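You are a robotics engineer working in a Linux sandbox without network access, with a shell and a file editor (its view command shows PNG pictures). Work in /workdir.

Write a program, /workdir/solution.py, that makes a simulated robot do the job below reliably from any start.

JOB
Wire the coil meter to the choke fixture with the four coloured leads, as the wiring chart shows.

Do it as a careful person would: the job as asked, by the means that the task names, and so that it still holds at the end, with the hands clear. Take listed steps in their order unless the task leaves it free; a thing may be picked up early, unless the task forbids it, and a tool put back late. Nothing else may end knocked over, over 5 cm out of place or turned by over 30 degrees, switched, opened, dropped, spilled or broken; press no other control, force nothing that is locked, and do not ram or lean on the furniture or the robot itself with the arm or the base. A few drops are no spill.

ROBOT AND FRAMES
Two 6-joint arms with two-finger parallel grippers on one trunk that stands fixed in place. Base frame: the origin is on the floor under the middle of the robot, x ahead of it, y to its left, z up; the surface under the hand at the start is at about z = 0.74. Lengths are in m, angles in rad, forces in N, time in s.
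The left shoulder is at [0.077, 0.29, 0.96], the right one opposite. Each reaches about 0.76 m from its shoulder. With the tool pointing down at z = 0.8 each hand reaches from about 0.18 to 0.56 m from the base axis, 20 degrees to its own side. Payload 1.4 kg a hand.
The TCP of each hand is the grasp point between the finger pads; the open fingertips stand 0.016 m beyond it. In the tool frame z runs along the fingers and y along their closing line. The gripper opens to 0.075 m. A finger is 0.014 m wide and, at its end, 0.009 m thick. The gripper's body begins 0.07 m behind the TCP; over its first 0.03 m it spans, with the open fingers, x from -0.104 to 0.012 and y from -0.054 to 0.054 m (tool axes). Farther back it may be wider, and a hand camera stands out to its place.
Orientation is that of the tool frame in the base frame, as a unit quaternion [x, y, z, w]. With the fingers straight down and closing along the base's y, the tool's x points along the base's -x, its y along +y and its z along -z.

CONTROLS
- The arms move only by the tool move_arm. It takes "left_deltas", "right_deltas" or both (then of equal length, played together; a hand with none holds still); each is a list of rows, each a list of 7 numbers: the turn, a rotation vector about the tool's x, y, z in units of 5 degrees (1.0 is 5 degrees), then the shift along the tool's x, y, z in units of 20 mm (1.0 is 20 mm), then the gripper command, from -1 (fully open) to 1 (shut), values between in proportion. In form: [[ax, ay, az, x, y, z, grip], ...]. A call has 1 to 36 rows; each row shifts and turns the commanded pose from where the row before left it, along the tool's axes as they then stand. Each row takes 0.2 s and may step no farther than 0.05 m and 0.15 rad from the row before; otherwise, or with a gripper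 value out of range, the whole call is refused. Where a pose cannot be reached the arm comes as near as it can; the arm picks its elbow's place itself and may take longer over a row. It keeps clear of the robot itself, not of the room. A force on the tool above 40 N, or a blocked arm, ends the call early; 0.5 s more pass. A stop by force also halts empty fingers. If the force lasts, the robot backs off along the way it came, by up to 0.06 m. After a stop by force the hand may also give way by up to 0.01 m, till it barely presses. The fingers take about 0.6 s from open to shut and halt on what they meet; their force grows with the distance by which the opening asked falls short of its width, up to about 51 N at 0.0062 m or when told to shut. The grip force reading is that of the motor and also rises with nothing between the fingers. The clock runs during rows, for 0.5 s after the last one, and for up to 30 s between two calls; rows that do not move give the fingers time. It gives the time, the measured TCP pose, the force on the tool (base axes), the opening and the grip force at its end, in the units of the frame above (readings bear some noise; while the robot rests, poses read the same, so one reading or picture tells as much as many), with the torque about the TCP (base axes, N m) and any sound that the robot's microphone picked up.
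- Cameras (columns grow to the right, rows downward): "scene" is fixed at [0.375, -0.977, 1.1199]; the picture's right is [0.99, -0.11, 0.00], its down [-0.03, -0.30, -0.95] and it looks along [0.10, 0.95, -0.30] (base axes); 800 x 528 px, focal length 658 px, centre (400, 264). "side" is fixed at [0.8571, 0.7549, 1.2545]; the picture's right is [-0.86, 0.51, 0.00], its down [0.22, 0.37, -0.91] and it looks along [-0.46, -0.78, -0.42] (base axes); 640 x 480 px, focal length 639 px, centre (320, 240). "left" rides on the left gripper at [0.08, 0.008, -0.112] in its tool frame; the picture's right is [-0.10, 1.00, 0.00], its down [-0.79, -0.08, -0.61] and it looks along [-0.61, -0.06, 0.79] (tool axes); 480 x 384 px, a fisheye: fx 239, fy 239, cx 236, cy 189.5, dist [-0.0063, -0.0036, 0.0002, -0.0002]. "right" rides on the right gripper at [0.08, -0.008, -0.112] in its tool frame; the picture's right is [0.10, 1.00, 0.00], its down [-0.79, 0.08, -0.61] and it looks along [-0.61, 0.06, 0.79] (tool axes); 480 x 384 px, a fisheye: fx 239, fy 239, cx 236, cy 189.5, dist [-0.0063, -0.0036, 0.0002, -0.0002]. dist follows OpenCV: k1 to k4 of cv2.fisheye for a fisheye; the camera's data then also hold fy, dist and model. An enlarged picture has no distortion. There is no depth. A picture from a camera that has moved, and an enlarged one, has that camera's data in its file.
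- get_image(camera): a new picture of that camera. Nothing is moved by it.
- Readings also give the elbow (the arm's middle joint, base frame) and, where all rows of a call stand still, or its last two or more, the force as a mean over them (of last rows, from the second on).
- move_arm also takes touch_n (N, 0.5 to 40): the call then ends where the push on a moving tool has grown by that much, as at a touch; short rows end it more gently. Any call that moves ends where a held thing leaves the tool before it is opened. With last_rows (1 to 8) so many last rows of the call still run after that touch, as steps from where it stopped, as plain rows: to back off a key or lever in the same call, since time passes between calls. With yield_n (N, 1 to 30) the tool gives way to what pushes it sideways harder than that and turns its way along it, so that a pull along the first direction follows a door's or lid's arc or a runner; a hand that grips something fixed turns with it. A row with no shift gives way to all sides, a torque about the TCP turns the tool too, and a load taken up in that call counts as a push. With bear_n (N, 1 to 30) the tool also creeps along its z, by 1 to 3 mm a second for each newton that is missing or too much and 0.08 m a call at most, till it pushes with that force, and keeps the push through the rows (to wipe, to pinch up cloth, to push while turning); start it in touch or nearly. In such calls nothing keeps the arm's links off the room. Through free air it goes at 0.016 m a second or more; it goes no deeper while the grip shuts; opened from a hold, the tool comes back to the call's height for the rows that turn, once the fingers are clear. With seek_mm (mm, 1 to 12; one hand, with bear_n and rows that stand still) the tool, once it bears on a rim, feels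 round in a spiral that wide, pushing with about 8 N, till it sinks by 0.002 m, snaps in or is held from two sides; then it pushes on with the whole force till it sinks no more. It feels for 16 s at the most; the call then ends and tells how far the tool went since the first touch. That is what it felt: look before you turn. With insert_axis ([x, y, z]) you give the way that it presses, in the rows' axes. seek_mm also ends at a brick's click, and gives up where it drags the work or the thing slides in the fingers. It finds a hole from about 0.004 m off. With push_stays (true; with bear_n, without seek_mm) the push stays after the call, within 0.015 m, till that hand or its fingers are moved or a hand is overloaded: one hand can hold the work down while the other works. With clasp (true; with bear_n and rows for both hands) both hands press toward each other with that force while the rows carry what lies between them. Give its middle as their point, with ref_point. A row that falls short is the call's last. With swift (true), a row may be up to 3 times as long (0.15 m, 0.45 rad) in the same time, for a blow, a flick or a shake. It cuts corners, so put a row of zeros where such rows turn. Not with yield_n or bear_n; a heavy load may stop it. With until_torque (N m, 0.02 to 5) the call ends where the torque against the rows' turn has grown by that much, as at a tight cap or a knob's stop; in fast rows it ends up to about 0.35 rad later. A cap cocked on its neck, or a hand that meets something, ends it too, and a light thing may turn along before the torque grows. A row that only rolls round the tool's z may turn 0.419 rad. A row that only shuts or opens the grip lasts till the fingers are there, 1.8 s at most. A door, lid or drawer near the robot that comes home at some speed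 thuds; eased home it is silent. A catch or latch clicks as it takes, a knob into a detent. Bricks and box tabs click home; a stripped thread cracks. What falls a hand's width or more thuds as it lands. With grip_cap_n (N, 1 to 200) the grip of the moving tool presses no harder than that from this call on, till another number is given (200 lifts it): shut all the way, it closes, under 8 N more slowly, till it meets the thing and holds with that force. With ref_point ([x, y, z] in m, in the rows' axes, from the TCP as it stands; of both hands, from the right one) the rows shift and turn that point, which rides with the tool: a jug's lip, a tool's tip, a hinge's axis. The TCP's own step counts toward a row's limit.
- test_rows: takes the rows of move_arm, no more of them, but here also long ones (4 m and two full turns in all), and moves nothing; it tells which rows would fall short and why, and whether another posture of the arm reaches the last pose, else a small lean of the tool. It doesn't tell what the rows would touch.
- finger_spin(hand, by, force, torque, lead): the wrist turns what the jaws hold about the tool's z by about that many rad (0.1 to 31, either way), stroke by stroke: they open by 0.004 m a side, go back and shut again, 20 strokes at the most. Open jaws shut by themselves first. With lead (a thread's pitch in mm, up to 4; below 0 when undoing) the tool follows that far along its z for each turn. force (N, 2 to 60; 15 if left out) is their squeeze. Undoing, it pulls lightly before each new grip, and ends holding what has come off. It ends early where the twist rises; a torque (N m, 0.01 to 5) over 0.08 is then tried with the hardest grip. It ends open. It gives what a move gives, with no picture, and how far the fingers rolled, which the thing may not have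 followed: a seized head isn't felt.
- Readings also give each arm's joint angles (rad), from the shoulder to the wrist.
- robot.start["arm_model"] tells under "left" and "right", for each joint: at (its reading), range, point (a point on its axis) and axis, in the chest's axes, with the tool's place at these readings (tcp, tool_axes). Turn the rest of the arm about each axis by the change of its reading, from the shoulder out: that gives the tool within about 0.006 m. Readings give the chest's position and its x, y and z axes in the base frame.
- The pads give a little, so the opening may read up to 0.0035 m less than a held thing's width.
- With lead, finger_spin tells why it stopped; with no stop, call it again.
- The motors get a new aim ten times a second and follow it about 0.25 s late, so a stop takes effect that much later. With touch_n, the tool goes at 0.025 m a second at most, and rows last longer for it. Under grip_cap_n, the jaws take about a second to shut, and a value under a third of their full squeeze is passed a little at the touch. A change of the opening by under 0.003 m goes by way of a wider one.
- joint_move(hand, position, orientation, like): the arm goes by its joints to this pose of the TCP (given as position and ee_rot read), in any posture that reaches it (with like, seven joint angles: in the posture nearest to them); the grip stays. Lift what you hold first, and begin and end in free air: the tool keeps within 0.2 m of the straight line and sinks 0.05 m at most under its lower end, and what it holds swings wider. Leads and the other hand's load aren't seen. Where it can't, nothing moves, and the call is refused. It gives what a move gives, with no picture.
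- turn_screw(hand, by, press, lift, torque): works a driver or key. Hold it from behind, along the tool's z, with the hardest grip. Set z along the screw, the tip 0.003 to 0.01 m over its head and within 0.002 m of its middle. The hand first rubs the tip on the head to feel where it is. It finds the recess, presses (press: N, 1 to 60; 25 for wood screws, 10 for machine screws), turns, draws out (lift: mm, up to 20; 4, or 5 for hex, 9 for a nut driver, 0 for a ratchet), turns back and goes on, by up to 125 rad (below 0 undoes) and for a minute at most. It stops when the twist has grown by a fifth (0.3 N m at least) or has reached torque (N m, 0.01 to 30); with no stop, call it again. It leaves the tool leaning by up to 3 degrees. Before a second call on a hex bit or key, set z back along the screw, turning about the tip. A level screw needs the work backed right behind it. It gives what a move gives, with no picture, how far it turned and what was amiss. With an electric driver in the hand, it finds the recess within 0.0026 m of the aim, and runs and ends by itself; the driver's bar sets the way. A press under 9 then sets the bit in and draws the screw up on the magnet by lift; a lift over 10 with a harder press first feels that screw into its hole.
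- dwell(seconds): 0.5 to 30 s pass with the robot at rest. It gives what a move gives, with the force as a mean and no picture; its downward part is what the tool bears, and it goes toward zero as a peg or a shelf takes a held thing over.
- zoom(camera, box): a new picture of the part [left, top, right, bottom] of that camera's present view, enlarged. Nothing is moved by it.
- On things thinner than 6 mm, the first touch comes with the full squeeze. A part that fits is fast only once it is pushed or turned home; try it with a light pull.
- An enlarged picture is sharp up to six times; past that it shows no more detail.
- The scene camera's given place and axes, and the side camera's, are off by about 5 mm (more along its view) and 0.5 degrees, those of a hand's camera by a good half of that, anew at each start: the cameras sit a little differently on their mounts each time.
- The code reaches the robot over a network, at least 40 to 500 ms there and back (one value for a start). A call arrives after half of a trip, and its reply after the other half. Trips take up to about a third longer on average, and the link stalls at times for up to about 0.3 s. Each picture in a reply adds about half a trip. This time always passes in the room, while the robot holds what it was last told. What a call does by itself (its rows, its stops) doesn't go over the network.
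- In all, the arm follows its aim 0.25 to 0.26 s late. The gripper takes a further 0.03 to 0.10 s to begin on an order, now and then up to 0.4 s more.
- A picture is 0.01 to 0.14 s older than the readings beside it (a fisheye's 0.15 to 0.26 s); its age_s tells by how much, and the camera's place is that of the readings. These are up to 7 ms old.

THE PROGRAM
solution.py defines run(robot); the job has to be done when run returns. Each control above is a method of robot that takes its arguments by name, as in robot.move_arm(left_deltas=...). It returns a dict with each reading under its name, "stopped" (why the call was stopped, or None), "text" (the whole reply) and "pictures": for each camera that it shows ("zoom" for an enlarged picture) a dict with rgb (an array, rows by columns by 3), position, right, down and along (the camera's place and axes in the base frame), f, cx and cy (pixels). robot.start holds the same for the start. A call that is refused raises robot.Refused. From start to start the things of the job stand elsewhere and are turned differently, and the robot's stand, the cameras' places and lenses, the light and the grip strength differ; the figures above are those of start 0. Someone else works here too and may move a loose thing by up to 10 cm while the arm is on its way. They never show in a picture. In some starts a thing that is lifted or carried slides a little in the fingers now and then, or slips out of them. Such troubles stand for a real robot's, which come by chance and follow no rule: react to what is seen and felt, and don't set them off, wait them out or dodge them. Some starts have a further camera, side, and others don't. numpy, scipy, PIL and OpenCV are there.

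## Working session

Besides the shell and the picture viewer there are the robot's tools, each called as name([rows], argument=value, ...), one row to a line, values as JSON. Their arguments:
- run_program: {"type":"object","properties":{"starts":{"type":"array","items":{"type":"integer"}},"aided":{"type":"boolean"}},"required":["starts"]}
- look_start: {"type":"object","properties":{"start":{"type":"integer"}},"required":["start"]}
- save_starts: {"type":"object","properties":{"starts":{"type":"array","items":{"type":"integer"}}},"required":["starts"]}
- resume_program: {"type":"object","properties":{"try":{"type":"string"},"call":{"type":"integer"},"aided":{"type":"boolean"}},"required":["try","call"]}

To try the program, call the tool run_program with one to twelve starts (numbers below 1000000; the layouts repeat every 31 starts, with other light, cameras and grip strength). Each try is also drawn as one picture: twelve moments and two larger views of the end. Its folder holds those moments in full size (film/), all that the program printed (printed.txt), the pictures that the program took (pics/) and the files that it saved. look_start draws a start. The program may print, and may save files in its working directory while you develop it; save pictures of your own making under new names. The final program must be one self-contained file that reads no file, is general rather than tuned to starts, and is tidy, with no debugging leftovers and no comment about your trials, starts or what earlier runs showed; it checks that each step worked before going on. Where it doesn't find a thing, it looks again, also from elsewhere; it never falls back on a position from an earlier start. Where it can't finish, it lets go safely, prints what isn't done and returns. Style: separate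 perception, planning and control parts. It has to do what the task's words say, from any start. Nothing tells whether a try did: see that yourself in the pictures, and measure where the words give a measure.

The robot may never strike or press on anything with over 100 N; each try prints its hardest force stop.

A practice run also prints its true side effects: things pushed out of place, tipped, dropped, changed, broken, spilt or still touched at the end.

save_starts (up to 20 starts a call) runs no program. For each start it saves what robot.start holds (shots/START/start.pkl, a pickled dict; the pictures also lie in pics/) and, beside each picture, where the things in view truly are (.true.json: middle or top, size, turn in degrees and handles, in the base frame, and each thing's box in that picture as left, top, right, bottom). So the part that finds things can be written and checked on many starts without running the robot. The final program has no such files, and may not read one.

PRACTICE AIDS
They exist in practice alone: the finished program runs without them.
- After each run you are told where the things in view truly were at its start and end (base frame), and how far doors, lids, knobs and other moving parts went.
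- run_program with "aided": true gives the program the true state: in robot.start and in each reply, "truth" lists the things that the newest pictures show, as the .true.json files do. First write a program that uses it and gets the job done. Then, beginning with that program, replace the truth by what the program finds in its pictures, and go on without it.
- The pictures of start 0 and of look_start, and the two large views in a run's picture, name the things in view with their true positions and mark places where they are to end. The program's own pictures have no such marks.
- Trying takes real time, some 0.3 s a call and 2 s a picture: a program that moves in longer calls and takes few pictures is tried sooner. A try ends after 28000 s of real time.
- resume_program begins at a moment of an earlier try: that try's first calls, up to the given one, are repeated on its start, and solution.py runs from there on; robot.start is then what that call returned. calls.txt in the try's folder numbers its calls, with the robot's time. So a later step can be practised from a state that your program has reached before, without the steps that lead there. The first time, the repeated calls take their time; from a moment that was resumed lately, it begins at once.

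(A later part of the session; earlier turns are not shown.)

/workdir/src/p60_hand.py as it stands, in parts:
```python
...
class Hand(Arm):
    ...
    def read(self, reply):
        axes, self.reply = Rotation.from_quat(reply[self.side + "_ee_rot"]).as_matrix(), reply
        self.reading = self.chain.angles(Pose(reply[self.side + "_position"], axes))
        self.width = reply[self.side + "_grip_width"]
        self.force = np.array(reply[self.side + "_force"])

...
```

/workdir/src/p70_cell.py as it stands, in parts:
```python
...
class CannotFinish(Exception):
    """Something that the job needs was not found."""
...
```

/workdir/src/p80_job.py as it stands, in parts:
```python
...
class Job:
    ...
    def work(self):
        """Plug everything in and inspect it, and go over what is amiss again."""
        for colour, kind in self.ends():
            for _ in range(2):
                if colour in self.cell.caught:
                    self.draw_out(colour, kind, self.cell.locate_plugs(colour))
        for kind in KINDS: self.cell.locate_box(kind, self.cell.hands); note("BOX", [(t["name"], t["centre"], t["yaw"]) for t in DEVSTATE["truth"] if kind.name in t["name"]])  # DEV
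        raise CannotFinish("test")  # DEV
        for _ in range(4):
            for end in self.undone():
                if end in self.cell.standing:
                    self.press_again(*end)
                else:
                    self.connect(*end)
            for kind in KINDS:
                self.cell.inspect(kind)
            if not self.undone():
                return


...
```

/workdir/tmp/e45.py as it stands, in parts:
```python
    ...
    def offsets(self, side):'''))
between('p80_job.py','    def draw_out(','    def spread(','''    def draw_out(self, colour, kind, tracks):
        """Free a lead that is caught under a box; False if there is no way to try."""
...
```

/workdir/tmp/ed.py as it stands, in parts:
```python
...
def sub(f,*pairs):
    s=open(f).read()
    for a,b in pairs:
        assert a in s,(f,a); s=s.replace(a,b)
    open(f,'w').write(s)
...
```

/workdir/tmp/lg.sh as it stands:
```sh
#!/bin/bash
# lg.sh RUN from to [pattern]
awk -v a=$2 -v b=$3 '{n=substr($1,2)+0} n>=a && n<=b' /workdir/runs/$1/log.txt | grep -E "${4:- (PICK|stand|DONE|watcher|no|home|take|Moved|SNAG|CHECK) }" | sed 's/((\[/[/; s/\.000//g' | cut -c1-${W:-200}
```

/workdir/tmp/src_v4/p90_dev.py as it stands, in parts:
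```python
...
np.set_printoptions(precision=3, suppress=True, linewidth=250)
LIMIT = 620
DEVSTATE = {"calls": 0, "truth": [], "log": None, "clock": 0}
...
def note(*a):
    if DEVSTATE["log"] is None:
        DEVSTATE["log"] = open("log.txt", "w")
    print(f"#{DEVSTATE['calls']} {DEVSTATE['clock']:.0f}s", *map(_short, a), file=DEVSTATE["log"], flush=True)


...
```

```bash
cd /workdir/tmp; cat > e1.py <<'E'
from ed import *
s=open('p80_job.py').read()
s=''.join(l for l in s.splitlines(True) if 'note("BOX"' not in l and 'CannotFinish("test")' not in l)
open('p80_job.py','w').write(s)
sub('p90_dev.py',('LIMIT = 620','LIMIT = 900'))
E
python e1.py; python build.py; cp -r ../src src_v5
```

```text
2321 lines
```

run_program(starts=[0,2,6,3,14,24], aided=true)

```text
start 0: the program ran to its end; ended at 1106 s after 603 calls; force stops 0; side effects: none; picture: runs/025_start0/film.png
truly, at the start (base frame, m): red lead middle [0.575, -0.437, 0.743]; red plug middle [0.453, -0.343, 0.746], turned -119.0 degrees; red plug middle [0.431, -0.381, 0.746], turned -119.0 degrees; yellow lead middle [0.461, 0.307, 0.743]; yellow plug middle [0.329, 0.387, 0.746], turned -113.0 degrees; yellow plug middle [0.312, 0.347, 0.746], turned -113.0 degrees; blue lead middle [0.432, 0.202, 0.743]; blue plug middle [0.282, 0.206, 0.746], turned -93.0 degrees; blue plug middle [0.28, 0.162, 0.746], turned -93.0 degrees; green lead middle [0.425, -0.363, 0.745]; green plug middle [0.274, -0.381, 0.746], turned -75.0 degrees; green plug middle [0.285, -0.424, 0.746], turned -75.0 degrees; coil meter middle [0.487, 0.065, 0.794], turned -90.0 degrees; choke fixture middle [0.437, -0.172, 0.771], turned -101.0 degrees
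truly, at the end (base frame, m): red lead middle [0.501, -0.028, 0.839]; red plug middle [0.453, 0.137, 0.8], turned -35.0 degrees; red plug middle [0.411, -0.13, 0.786], turned -97.0 degrees; yellow lead middle [0.523, -0.017, 0.847]; yellow plug middle [0.418, -0.094, 0.786], turned 174.0 degrees; yellow plug middle [0.453, 0.101, 0.801], turned -111.0 degrees; blue lead middle [0.49, -0.057, 0.848]; blue plug middle [0.453, 0.029, 0.801], turned -112.0 degrees; blue plug middle [0.397, -0.2, 0.786], turned -34.0 degrees; green lead middle [0.488, -0.13, 0.809]; green plug middle [0.389, -0.235, 0.786], turned -88.0 degrees; green plug middle [0.453, -0.007, 0.8], turned -53.0 degrees
cpu 118

start 2: the program ran to its end; ended at 974 s after 546 calls; force stops 0; side effects: none; picture: runs/025_start2/film.png
truly, at the start (base frame, m): red lead middle [0.395, -0.214, 0.743]; red plug middle [0.262, -0.137, 0.746], turned -95.0 degrees; red plug middle [0.258, -0.181, 0.746], turned -95.0 degrees; yellow lead middle [0.459, 0.512, 0.743]; yellow plug middle [0.306, 0.493, 0.746], turned -75.0 degrees; yellow plug middle [0.318, 0.45, 0.746], turned -75.0 degrees; blue lead middle [0.415, 0.35, 0.743]; blue plug middle [0.262, 0.367, 0.746], turned -88.0 degrees; blue plug middle [0.263, 0.323, 0.746], turned -88.0 degrees; green lead middle [0.489, -0.43, 0.743]; green plug middle [0.345, -0.374, 0.746], turned -103.0 degrees; green plug middle [0.335, -0.417, 0.746], turned -103.0 degrees; choke fixture middle [0.395, -0.07, 0.771], turned -91.0 degrees; coil meter middle [0.438, 0.165, 0.794], turned -90.0 degrees
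truly, at the end (base frame, m): red lead middle [0.401, 0.083, 0.82]; red plug middle [0.361, -0.034, 0.786], turned -116.0 degrees; red plug middle [0.403, 0.237, 0.8], turned -47.0 degrees; yellow lead middle [0.468, 0.079, 0.846]; yellow plug middle [0.361, 0.002, 0.786], turned 175.0 degrees; yellow plug middle [0.403, 0.201, 0.8], turned -99.0 degrees; blue lead middle [0.459, -0.008, 0.827]; blue plug middle [0.36, -0.106, 0.786], turned 171.0 degrees; blue plug middle [0.403, 0.129, 0.8], turned -110.0 degrees; green lead middle [0.446, -0.015, 0.792]; green plug middle [0.359, -0.142, 0.786], turned -67.0 degrees; green plug middle [0.403, 0.093, 0.8], turned 72.0 degrees; coil meter middle [0.438, 0.165, 0.794], turned -90.0 degrees
Not done: the yellow lead is not home in socket 1 of the fixture.
cpu 107

start 6: the program ran to its end; ended at 1050 s after 724 calls; force stops 0; side effects: none; picture: runs/025_start6/film.png
truly, at the start (base frame, m): red lead middle [0.556, -0.243, 0.743]; red plug middle [0.406, -0.217, 0.746], turned -59.0 degrees; red plug middle [0.429, -0.255, 0.746], turned -59.0 degrees; yellow lead middle [0.617, 0.316, 0.744]; yellow plug middle [0.486, 0.403, 0.746], turned -114.0 degrees; yellow plug middle [0.473, 0.361, 0.746], turned -119.0 degrees; blue lead middle [0.497, 0.287, 0.744]; blue plug middle [0.344, 0.297, 0.746], turned -89.0 degrees; blue plug middle [0.346, 0.252, 0.746], turned -85.0 degrees; green lead middle [0.524, -0.435, 0.743]; green plug middle [0.386, -0.368, 0.746], turned -108.0 degrees; green plug middle [0.372, -0.41, 0.746], turned -108.0 degrees; coil meter middle [0.537, 0.115, 0.794], turned -90.0 degrees; choke fixture middle [0.578, -0.12, 0.771], turned -93.0 degrees
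truly, at the end (base frame, m): red lead middle [0.496, 0.009, 0.802]; red plug middle [0.546, -0.082, 0.786], turned -87.0 degrees; red plug middle [0.503, 0.187, 0.8], turned -74.0 degrees; yellow lead middle [0.598, 0.046, 0.826]; yellow plug middle [0.548, -0.046, 0.786], turned 158.0 degrees; yellow plug middle [0.503, 0.151, 0.8], turned -98.0 degrees; blue lead middle [0.565, 0.015, 0.86]; blue plug middle [0.542, -0.154, 0.786], turned 47.0 degrees; blue plug middle [0.503, 0.079, 0.8], turned -17.0 degrees; green lead middle [0.593, -0.061, 0.811]; green plug middle [0.54, -0.19, 0.786], turned -82.0 degrees; green plug middle [0.503, 0.043, 0.8], turned -28.0 degrees
cpu 114

start 3: the program ran to its end; ended at 1524 s after 902 calls; force stops 0; side effects: none; picture: runs/025_start3/film.png
truly, at the start (base frame, m): red lead middle [0.498, -0.34, 0.743]; red plug middle [0.361, -0.268, 0.746], turned -108.0 degrees; red plug middle [0.347, -0.31, 0.746], turned -107.0 degrees; yellow lead middle [0.518, 0.479, 0.743]; yellow plug middle [0.363, 0.473, 0.746], turned -79.0 degrees; yellow plug middle [0.371, 0.43, 0.746], turned -79.0 degrees; blue lead middle [0.544, 0.192, 0.743]; blue plug middle [0.435, 0.301, 0.746], turned -127.0 degrees; blue plug middle [0.408, 0.266, 0.746], turned -127.0 degrees; green lead middle [0.487, -0.396, 0.743]; green plug middle [0.336, -0.393, 0.746], turned -88.0 degrees; green plug middle [0.335, -0.415, 0.746], turned -85.0 degrees; choke fixture middle [0.513, -0.108, 0.771], turned -85.0 degrees; coil meter middle [0.537, 0.115, 0.795], turned -90.0 degrees
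truly, at the end (base frame, m): red lead middle [0.54, 0.029, 0.835]; red plug middle [0.476, -0.075, 0.786], turned -32.0 degrees; red plug middle [0.503, 0.187, 0.8], turned -86.0 degrees; yellow lead middle [0.572, 0.042, 0.849]; yellow plug middle [0.473, -0.039, 0.786], turned -169.0 degrees; yellow plug middle [0.503, 0.151, 0.8], turned -110.0 degrees; blue lead middle [0.51, 0.242, 0.786]; blue plug middle [0.503, 0.079, 0.801], turned -68.0 degrees; blue plug middle [0.388, 0.374, 0.748], turned -54.0 degrees; green lead middle [0.56, -0.057, 0.822]; green plug middle [0.485, -0.183, 0.786], turned -68.0 degrees; green plug middle [0.503, 0.043, 0.8], turned -69.0 degrees
Stopped early: dev limit
Not done: the blue lead is not home in socket D of the meter.
Not done: the blue lead is not home in socket 4 of the fixture.
cpu 122

start 14: the program ran to its end; ended at 1164 s after 620 calls; force stops 0; side effects: none; picture: runs/025_start14/film.png
truly, at the start (base frame, m): red lead middle [0.434, -0.193, 0.743]; red plug middle [0.283, -0.219, 0.746], turned -72.0 degrees; red plug middle [0.296, -0.261, 0.746], turned -72.0 degrees; yellow lead middle [0.571, 0.536, 0.743]; yellow plug middle [0.419, 0.509, 0.746], turned -72.0 degrees; yellow plug middle [0.433, 0.467, 0.746], turned -72.0 degrees; blue lead middle [0.49, 0.163, 0.743]; blue plug middle [0.373, 0.265, 0.746], turned -123.0 degrees; blue plug middle [0.349, 0.227, 0.746], turned -123.0 degrees; green lead middle [0.458, -0.287, 0.743]; green plug middle [0.313, -0.338, 0.746], turned -62.0 degrees; green plug middle [0.333, -0.377, 0.746], turned -62.0 degrees; coil meter middle [0.488, 0.115, 0.795], turned -90.0 degrees; choke fixture middle [0.535, -0.106, 0.772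], turned -91.0 degrees
truly, at the end (base frame, m): red lead middle [0.514, -0.382, 0.747]; red plug middle [0.496, -0.375, 0.747], turned -71.0 degrees; red plug middle [0.349, -0.382, 0.747], turned 75.0 degrees; yellow lead middle [0.564, 0.071, 0.839]; yellow plug middle [0.502, -0.034, 0.786], turned -136.0 degrees; yellow plug middle [0.476, 0.166, 0.8], turned 85.0 degrees; blue lead middle [0.547, 0.304, 0.755]; blue plug middle [0.514, 0.239, 0.749], turned -79.0 degrees; blue plug middle [0.576, 0.272, 0.747], turned -23.0 degrees; green lead middle [0.553, -0.043, 0.841]; green plug middle [0.499, -0.177, 0.786], turned -82.0 degrees; green plug middle [0.458, 0.059, 0.801], turned 63.0 degrees
Not done: the red lead is not home in socket 2 of the fixture.
Not done: the red lead is not home in socket A of the meter.
Not done: the blue lead is not home in socket D of the meter.
Not done: the blue lead is not home in socket 4 of the fixture.
cpu 117

start 24: the program ran to its end; ended at 1238 s after 608 calls; force stops 0; side effects: cm red lead b on the floor; picture: runs/025_start24/film.png
truly, at the start (base frame, m): red lead middle [0.48, -0.052, 0.743]; red plug middle [0.326, -0.047, 0.746], turned -84.0 degrees; red plug middle [0.331, -0.09, 0.746], turned -84.0 degrees; yellow lead middle [0.596, 0.418, 0.743]; yellow plug middle [0.491, 0.531, 0.746], turned -129.0 degrees; yellow plug middle [0.464, 0.497, 0.746], turned -129.0 degrees; blue lead middle [0.479, 0.301, 0.769]; blue plug middle [0.349, 0.353, 0.746], turned -104.0 degrees; blue plug middle [0.338, 0.311, 0.746], turned -104.0 degrees; green lead middle [0.464, -0.113, 0.743]; green plug middle [0.325, -0.18, 0.746], turned -56.0 degrees; green plug middle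 [0.35, -0.216, 0.746], turned -56.0 degrees; choke fixture middle [0.544, -0.023, 0.773], turned -100.0 degrees; coil meter middle [0.538, 0.215, 0.794], turned -90.0 degrees
truly, at the end (base frame, m): red lead middle [0.125, -0.074, 0.127]; red plug middle [0.233, -0.025, 0.058], turned -113.0 degrees; red plug middle [0.253, -0.1, 0.018], turned -103.0 degrees; yellow lead middle [0.601, 0.158, 0.843]; yellow plug middle [0.523, 0.053, 0.786], turned -160.0 degrees; yellow plug middle [0.503, 0.251, 0.8], turned -87.0 degrees; blue lead middle [0.493, 0.391, 0.754]; blue plug middle [0.442, 0.284, 0.747], turned 134.0 degrees; blue plug middle [0.326, 0.45, 0.75], turned -56.0 degrees; green lead middle [0.521, 0.081, 0.838]; green plug middle [0.503, 0.143, 0.8], turned 163.0 degrees; green plug middle [0.499, -0.089, 0.786], turned 19.0 degrees
Not done: the blue lead is not home in socket D of the meter.
Not done: the blue lead is not home in socket 4 of the fixture.
Not done: the red lead is not home in socket 2 of the fixture.
Not done: the red lead is not home in socket A of the meter.
cpu 108
```

```bash
cd /workdir; W=170 tmp/lg.sh 025_start3 0 1000 " (PICK|DONE|SNAG|NOPICK|DRAW|SPREAD|caught|END) "
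```

```text
#24 45s caught {'blue': array([0.492, 0.208, 0.74 ])}
#31 56s DRAW blue [0.492 0.208 0.740]
#31 56s PICK blue left [0.418 0.266 0.745] (0.419 False 0) False ([0.365 0.379 0.746] 180.0) [0.435 0.301 0.746] -127.0 90) ([0.408 0.266 0.746] -127.0 90))
#77 142s END yellow meter 2
#77 142s PICK yellow left [0.382 0.437 0.745] (0 False 0) True ([0.350 0.349 0.746] 180.0) [0.363 0.473 0.746] -79.0 90) ([0.371 0.430 0.746] -79.0 90))
#135 234s DONE yellow meter -0.063 [0.396 0.447 0.747] -137.0 90) ([0.504 0.151 0.800] -103.0 2))
#139 242s END yellow fixture 1
#139 242s PICK yellow left [0.402 0.453 0.745] (-0.559 False 0) False None [0.396 0.448 0.747] -136.0 90) ([0.503 0.151 0.800] -103.0 1))
#178 311s DONE yellow fixture -0.384 [0.473 -0.039 0.786] -173.0 2) ([0.503 0.151 0.800] -103.0 1))
#182 319s END green fixture 2
#182 319s PICK green right [0.345 -0.393 0.745] (-0.559 False 0) False None [0.336 -0.393 0.746] -88.0 90) ([0.335 -0.415 0.746] -85.0 90))
#194 335s END green fixture 2
#194 335s PICK green right [0.345 -0.413 0.744] (-0.559 False 0) False None [0.335 -0.392 0.747] -88.0 90) ([0.334 -0.415 0.747] -86.0 90))
#206 352s END green fixture 2
#206 352s PICK green right [0.344 -0.391 0.745] (0 False 0) True ([0.380 -0.371 0.746] -165.0) [0.334 -0.391 0.746] -89.0 90) ([0.333 -0.416 0.747] -88.0 90))
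#264 446s DONE green fixture -1.175 [0.485 -0.183 0.786] -73.0 0) ([0.403 -0.415 0.747] -55.0 90))
#268 454s END green meter 1
#268 454s PICK green right [0.412 -0.416 0.746] (-0.559 False 0) False None [0.485 -0.183 0.786] -73.0 0) ([0.403 -0.415 0.747] -55.0 90))
#309 525s DONE green meter 0.224 [0.485 -0.183 0.786] -73.0 0) ([0.504 0.043 0.800] -65.0 4))
#313 533s END red fixture 1
#313 533s PICK red right [0.467 -0.270 0.745] (0 False 0) True ([0.365 -0.311 0.746] 180.0) [0.453 -0.255 0.746] -83.0 90) ([0.459 -0.270 0.746] -73.0 90))
#322 545s END red fixture 2
#322 545s PICK red right [0.511 -0.254 0.744] (0 False 0) True ([0.380 -0.281 0.746] 165.0) [0.453 -0.255 0.746] -83.0 90) ([0.459 -0.270 0.746] -73.0 90))
#329 553s END red fixture 1
#329 553s PICK red right [0.468 -0.272 0.745] (0.209 False 0) True ([0.365 -0.311 0.746] 180.0) [0.453 -0.255 0.746] -83.0 90) ([0.459 -0.270 0.746] -73.0 90))
#338 567s END red fixture 1
#338 567s PICK red right [0.469 -0.272 0.745] (-0.209 False 0) True ([0.365 -0.311 0.746] 180.0) [0.453 -0.255 0.746] -83.0 90) ([0.459 -0.270 0.746] -73.0 90))
#347 580s END red fixture 1
#347 580s PICK red right [0.468 -0.271 0.746] (0.419 False 0) True ([0.365 -0.311 0.746] 180.0) [0.453 -0.255 0.746] -83.0 90) ([0.459 -0.270 0.746] -73.0 90))
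#356 592s END red fixture 1
#356 592s PICK red right [0.468 -0.270 0.746] (0.593 False 0) True ([0.365 -0.311 0.746] 180.0) [0.454 -0.255 0.746] -83.0 90) ([0.459 -0.270 0.746] -73.0 90))
#365 605s END red fixture 2
#365 605s SPREAD red
#365 605s PICK red right [0.475 -0.270 0.744] (0 False 0.009) False None [0.459 -0.252 0.746] -83.0 90) ([0.465 -0.269 0.747] -72.0 90))
#382 632s END red fixture 2
#382 632s PICK red right [0.468 -0.255 0.745] (0 False 0) True ([0.395 -0.281 0.746] 150.0) [0.458 -0.253 0.747] -82.0 90) ([0.467 -0.277 0.746] -65.0 90))
#429 714s DONE red fixture -1.174 [0.476 -0.075 0.786] -36.0 0) ([0.559 -0.226 0.754] 102.0 61))
#440 736s END red meter 1
#440 736s PICK red right [0.573 -0.221 0.745] (0.593 False 0) False ([0.350 -0.011 0.746] -105.0) [0.476 -0.075 0.786] -36.0 0) ([0.559 -0.226 0.754] 99.0 61))
#467 779s END red meter 1
#467 779s PICK red left [0.390 -0.003 0.744] (-0.209 False 0) True ([0.365 0.019 0.746] -105.0) [0.476 -0.075 0.786] -36.0 0) ([0.382 -0.010 0.747] -45.0 90))
#515 872s END red meter 1
#515 872s PICK red left [0.370 0.011 0.745] (-0.209 False 0) True ([0.365 0.019 0.746] -105.0) [0.476 -0.075 0.786] -35.0 0) ([0.362 0.011 0.747] -39.0 90))
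#562 935s END red meter 1
#562 935s PICK red left [0.386 0.038 0.746] (0 False 0) True ([0.365 0.049 0.746] -105.0) [0.476 -0.075 0.786] -34.0 0) ([0.379 0.037 0.747] -27.0 90))
#604 1012s END red meter 1
#604 1012s PICK red left [0.367 0.050 0.745] (0 False 0) True ([0.365 0.049 0.746] -105.0) [0.476 -0.075 0.786] -34.0 0) ([0.360 0.050 0.747] -39.0 90))
#658 1106s DONE red meter 0.578 [0.476 -0.075 0.786] -33.0 0) ([0.504 0.187 0.800] -88.0 4))
#663 1112s END blue meter 2
#663 1112s PICK blue left [0.424 0.254 0.746] (-0.559 False 0) False None [0.416 0.251 0.747] -31.0 90) ([0.355 0.382 0.747] -97.0 90))
#713 1203s DONE blue meter 1.833 [0.505 0.079 0.801] -68.0 6) ([0.385 0.379 0.747] 63.0 90))
#718 1213s END blue fixture 1
#718 1213s PICK blue left [0.393 0.378 0.745] (-0.559 False 0) False None [0.504 0.079 0.801] -68.0 1) ([0.385 0.379 0.747] 62.0 90))
#734 1236s SNAG 19.4 [0.516 0.152 0.918]
#744 1252s END blue fixture 1
#744 1252s DRAW blue [0.482 0.213 0.740]
#744 1252s PICK blue left [0.398 0.380 0.745] (0.419 False 0) False ([0.335 0.379 0.746] 150.0) [0.503 0.079 0.801] -68.0 1) ([0.390 0.379 0.747] 60.0 90))
#788 1332s END blue fixture 1
#788 1332s PICK blue left [0.333 0.380 0.745] (-0.559 False 0) False None [0.503 0.079 0.801] -68.0 0) ([0.324 0.379 0.746] 60.0 90))
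#801 1353s SNAG 15.1 [0.460 0.178 0.896]
#811 1368s END blue fixture 1
#811 1368s DRAW blue [0.473 0.213 0.740]
#811 1368s PICK blue left [0.331 0.380 0.745] (0.419 False 0) False ([0.380 0.409 0.746] 150.0) [0.503 0.079 0.801] -68.0 0) ([0.323 0.378 0.747] 58.0 90))
#856 1451s END blue fixture 1
#856 1451s PICK blue left [0.385 0.402 0.745] (-0.559 False 0) False None [0.503 0.079 0.801] -68.0 0) ([0.376 0.402 0.747] 50.0 90))
#872 1477s SNAG 2.3 [0.480 0.059 0.903]
#884 1497s END blue fixture 1
#884 1497s PICK blue left [0.383 0.385 0.746] (-0.559 False 0) False None [0.503 0.079 0.801] -68.0 0) ([0.374 0.384 0.749] -16.0 79))
```

```bash
cd /workdir; W=190 tmp/lg.sh 025_start14 0 1000 " (PICK|DONE|SNAG|NOPICK|DRAW|SPREAD|caught|END) "
```

```text
#24 48s caught {'blue': array([0.428, 0.18 , 0.74 ]), 'red': array([ 0.504, -0.204,  0.74 ])}
#27 52s DRAW red [0.504 -0.204 0.740]
#27 52s PICK red right [0.308 -0.263 0.746] (0.419 False 0) False ([0.353 -0.484 0.746] -165.0) [0.283 -0.219 0.746] -72.0 90) ([0.296 -0.261 0.746] -72.0 90))
#34 63s DRAW red [0.504 -0.204 0.740]
#34 63s PICK red right [0.308 -0.263 0.746] (0.209 False 0) False ([0.353 -0.484 0.746] -165.0) [0.283 -0.219 0.746] -72.0 90) ([0.296 -0.261 0.746] -72.0 90))
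#83 162s DRAW blue [0.428 0.180 0.740]
#83 162s PICK blue left [0.360 0.225 0.745] (0.419 False 0) False ([0.353 0.446 0.746] 165.0) [0.373 0.265 0.746] -123.0 90) ([0.349 0.227 0.746] -123.0 90))
#128 252s END yellow meter 2
#128 252s PICK yellow left [0.440 0.480 0.749] (0 False 0) True ([0.368 0.356 0.746] 180.0) [0.419 0.509 0.746] -72.0 90) ([0.432 0.468 0.747] -71.0 90))
#137 265s END yellow meter 2
#137 265s PICK yellow left [0.441 0.482 0.753] (0.209 False 0) True ([0.368 0.356 0.746] 180.0) [0.419 0.509 0.746] -72.0 90) ([0.432 0.468 0.747] -71.0 90))
#158 297s END yellow meter 2
#158 297s PICK yellow left [0.438 0.473 0.753] (-0.209 False 0) True ([0.368 0.356 0.746] 180.0) [0.419 0.509 0.747] -72.0 90) ([0.433 0.461 0.746] -66.0 90))
#179 332s SNAG 26.9 [0.436 0.364 0.866]
#187 343s END yellow meter 2
#187 343s DRAW yellow [0.517 0.232 0.740]
#187 343s PICK yellow left [0.365 0.362 0.746] (0.419 False 0) False ([0.338 0.476 0.746] 180.0) [0.410 0.516 0.747] -114.0 90) ([0.354 0.353 0.746] -87.0 90))
#235 438s END yellow meter 2
#235 438s PICK yellow left [0.346 0.482 0.747] (-0.559 False 0) False None [0.457 0.323 0.747] 69.0 90) ([0.336 0.475 0.749] 80.0 99))
#275 511s DONE yellow meter -1.075 [0.453 0.311 0.747] -88.0 90) ([0.476 0.166 0.800] 85.0 0))
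#279 518s END yellow fixture 1
#279 518s PICK yellow left [0.469 0.316 0.747] (0 False 0) True ([0.368 0.356 0.746] 180.0) [0.453 0.311 0.747] -88.0 90) ([0.476 0.166 0.800] 85.0 0))
#337 622s DONE yellow fixture -0.336 [0.503 -0.034 0.786] -138.0 3) ([0.476 0.166 0.800] 85.0 0))
#341 630s END green fixture 2
#341 630s PICK green right [0.330 -0.340 0.745] (-0.559 False 0) False None [0.313 -0.338 0.746] -62.0 90) ([0.333 -0.377 0.746] -61.0 90))
#377 699s DONE green fixture -0.726 [0.499 -0.178 0.786] -83.0 1) ([0.343 -0.388 0.747] 119.0 90))
#381 707s END green meter 1
#381 707s PICK green right [0.357 -0.393 0.745] (-0.559 False 0) False None [0.499 -0.178 0.786] -83.0 1) ([0.344 -0.390 0.747] 119.0 90))
#426 790s DONE green meter -0.374 [0.499 -0.177 0.786] -83.0 0) ([0.458 0.059 0.801] 63.0 2))
#431 800s END red fixture 2
#431 800s PICK red right [0.458 -0.369 0.746] (-0.559 False 0) False None [0.455 -0.361 0.747] -36.0 90) ([0.318 -0.457 0.747] 98.0 90))
#483 903s END red fixture 1
#483 903s PICK red right [0.482 -0.367 0.747] (-0.559 False 0) False None [0.474 -0.362 0.747] -56.0 90) ([0.353 -0.397 0.747] 93.0 90))
#542 1019s END red fixture 1
#542 1019s SPREAD red
#542 1019s NOPICK red fixture [0.496 -0.375 0.747] -71.0 90) ([0.349 -0.382 0.747] 75.0 90))
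#545 1022s END red meter 1
#545 1022s SPREAD red
#545 1022s NOPICK red meter [0.496 -0.375 0.747] -71.0 90) ([0.349 -0.382 0.747] 75.0 90))
#550 1031s END blue meter 2
#550 1031s SPREAD blue
#550 1031s NOPICK blue meter [0.514 0.239 0.749] -79.0 100) ([0.576 0.272 0.747] -23.0 90))
#554 1036s END blue fixture 2
#554 1036s SPREAD blue
#554 1036s NOPICK blue fixture [0.514 0.239 0.749] -79.0 100) ([0.576 0.272 0.747] -23.0 90))
#562 1055s END red fixture 1
#562 1055s SPREAD red
#562 1055s NOPICK red fixture [0.496 -0.375 0.747] -71.0 90) ([0.349 -0.382 0.747] 75.0 90))
#565 1058s END red meter 1
#565 1058s SPREAD red
#565 1058s NOPICK red meter [0.496 -0.375 0.747] -71.0 90) ([0.349 -0.382 0.747] 75.0 90))
#570 1067s END blue meter 2
#570 1067s SPREAD blue
#570 1067s NOPICK blue meter [0.514 0.239 0.749] -79.0 100) ([0.576 0.272 0.747] -23.0 90))
#574 1072s END blue fixture 2
#574 1072s SPREAD blue
#574 1072s NOPICK blue fixture [0.514 0.239 0.749] -79.0 100) ([0.576 0.272 0.747] -23.0 90))
#582 1092s END red fixture 1
#582 1092s SPREAD red
#582 1092s NOPICK red fixture [0.496 -0.375 0.747] -71.0 90) ([0.349 -0.382 0.747] 75.0 90))
#585 1095s END red meter 1
#585 1095s SPREAD red
#585 1095s NOPICK red meter [0.496 -0.375 0.747] -71.0 90) ([0.349 -0.382 0.747] 75.0 90))
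#590 1104s END blue meter 2
#590 1104s SPREAD blue
#590 1104s NOPICK blue meter [0.514 0.239 0.749] -79.0 100) ([0.576 0.272 0.747] -23.0 90))
#594 1109s END blue fixture 2
#594 1109s SPREAD blue
#594 1109s NOPICK blue fixture [0.514 0.239 0.749] -79.0 100) ([0.576 0.272 0.747] -23.0 90))
#602 1128s END red fixture 1
#602 1128s SPREAD red
#602 1128s NOPICK red fixture [0.496 -0.375 0.747] -71.0 90) ([0.349 -0.382 0.747] 75.0 90))
#605 1130s END red meter 1
#605 1130s SPREAD red
#605 1130s NOPICK red meter [0.496 -0.375 0.747] -71.0 90) ([0.349 -0.382 0.747] 75.0 90))
#610 1139s END blue meter 2
#610 1139s SPREAD blue
#610 1139s NOPICK blue meter [0.514 0.239 0.749] -79.0 100) ([0.576 0.272 0.747] -23.0 90))
#614 1143s END blue fixture 2
#614 1143s SPREAD blue
#614 1143s NOPICK blue fixture [0.514 0.239 0.749] -79.0 100) ([0.576 0.272 0.747] -23.0 90))
```

```bash
cd /workdir; W=190 tmp/lg.sh 025_start24 0 1000 " (PICK|DONE|SNAG|NOPICK|DRAW|SPREAD|caught|END) "
```

```text
#24 47s caught {'blue': array([0.476, 0.228, 0.74 ]), 'red': array([ 0.46, -0.08,  0.74]), 'green': array([ 0.46 , -0.088,  0.74 ])}
#28 51s DRAW green [0.460 -0.088 0.740]
#28 51s PICK green right [0.321 -0.178 0.745] (0.419 False 0) False ([0.360 -0.370 0.746] 180.0) [0.325 -0.180 0.746] -56.0 90) ([0.350 -0.216 0.746] -56.0 90))
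#75 140s DRAW blue [0.476 0.228 0.740]
#75 140s PICK blue left [0.336 0.313 0.746] (0.419 False 0) False ([0.330 0.470 0.746] 180.0) [0.349 0.353 0.746] -104.0 90) ([0.338 0.311 0.746] -104.0 90))
#149 296s DRAW red [0.460 -0.080 0.740]
#152 302s END yellow meter 2
#152 302s PICK yellow left [0.462 0.499 0.747] (-0.559 False 0) False None [0.491 0.531 0.746] -129.0 90) ([0.464 0.497 0.747] -129.0 90))
#188 367s DONE yellow meter -0.421 [0.498 0.536 0.747] -146.0 90) ([0.504 0.251 0.800] -86.0 2))
#192 376s END yellow fixture 1
#192 376s PICK yellow left [0.497 0.537 0.748] (-0.559 False 0) False None [0.498 0.536 0.747] -146.0 90) ([0.504 0.251 0.800] -86.0 2))
#232 446s DONE yellow fixture -0.544 [0.524 0.053 0.786] -161.0 2) ([0.503 0.251 0.800] -86.0 1))
#237 454s END green fixture 2
#237 454s PICK green right [0.346 -0.221 0.744] (-0.559 False 0) False None [0.367 -0.371 0.746] -92.0 90) ([0.344 -0.221 0.747] 75.0 90))
#273 517s DONE green fixture -0.490 [0.431 -0.340 0.747] 159.0 90) ([0.499 -0.089 0.786] 19.0 1))
#277 525s END green meter 1
#277 525s PICK green right [0.430 -0.345 0.745] (-0.559 False 0) False None [0.432 -0.340 0.747] 159.0 90) ([0.499 -0.089 0.786] 19.0 1))
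#319 599s DONE green meter 0.013 [0.503 0.143 0.800] 163.0 1) ([0.499 -0.089 0.786] 19.0 1))
#323 608s END blue meter 1
#323 608s SPREAD blue
#323 608s NOPICK blue meter [0.442 0.284 0.747] 134.0 90) ([0.326 0.450 0.750] -56.0 70))
#326 610s END blue fixture 1
#326 610s SPREAD blue
#326 610s NOPICK blue fixture [0.442 0.284 0.747] 134.0 90) ([0.326 0.450 0.750] -56.0 70))
#356 679s END red fixture 0
#356 679s SPREAD red
#356 679s NOPICK red fixture [0.230 -0.028 0.057] -118.0 60) ([0.217 -0.085 0.057] -113.0 62))
#386 748s END red meter 0
#386 748s SPREAD red
#386 748s NOPICK red meter [0.230 -0.028 0.057] -118.0 59) ([0.217 -0.085 0.057] -113.0 62))
#395 768s END blue meter 1
#395 768s SPREAD blue
#395 768s NOPICK blue meter [0.442 0.284 0.747] 134.0 90) ([0.326 0.450 0.750] -56.0 70))
#398 771s END blue fixture 1
#398 771s SPREAD blue
#398 771s NOPICK blue fixture [0.442 0.284 0.747] 134.0 90) ([0.326 0.450 0.750] -56.0 70))
#428 838s END red fixture 0
#428 838s SPREAD red
#428 838s NOPICK red fixture [0.230 -0.028 0.057] -118.0 59) ([0.217 -0.085 0.057] -113.0 62))
#458 906s END red meter 0
#458 906s SPREAD red
#458 906s NOPICK red meter [0.230 -0.028 0.057] -118.0 59) ([0.217 -0.085 0.057] -113.0 62))
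#467 927s END blue meter 1
#467 927s SPREAD blue
#467 927s NOPICK blue meter [0.442 0.284 0.747] 134.0 90) ([0.326 0.450 0.750] -56.0 70))
#470 929s END blue fixture 1
#470 929s SPREAD blue
#470 929s NOPICK blue fixture [0.442 0.284 0.747] 134.0 90) ([0.326 0.450 0.750] -56.0 70))
#500 997s END red fixture 0
#500 997s SPREAD red
#500 997s NOPICK red fixture [0.230 -0.028 0.057] -118.0 59) ([0.217 -0.085 0.057] -113.0 62))
#530 1065s END red meter 0
#530 1065s SPREAD red
#530 1065s NOPICK red meter [0.230 -0.028 0.057] -119.0 59) ([0.217 -0.085 0.057] -113.0 62))
#539 1084s END blue meter 1
#539 1084s SPREAD blue
#539 1084s NOPICK blue meter [0.442 0.284 0.747] 134.0 90) ([0.326 0.450 0.750] -56.0 70))
#542 1087s END blue fixture 1
#542 1087s SPREAD blue
#542 1087s NOPICK blue fixture [0.442 0.284 0.747] 134.0 90) ([0.326 0.450 0.750] -56.0 70))
#572 1154s END red fixture 0
#572 1154s SPREAD red
#572 1154s NOPICK red fixture [0.230 -0.028 0.057] -119.0 59) ([0.217 -0.085 0.057] -113.0 62))
#602 1222s END red meter 0
#602 1222s SPREAD red
#602 1222s NOPICK red meter [0.233 -0.025 0.058] -113.0 50) ([0.253 -0.100 0.018] -103.0 49))
```

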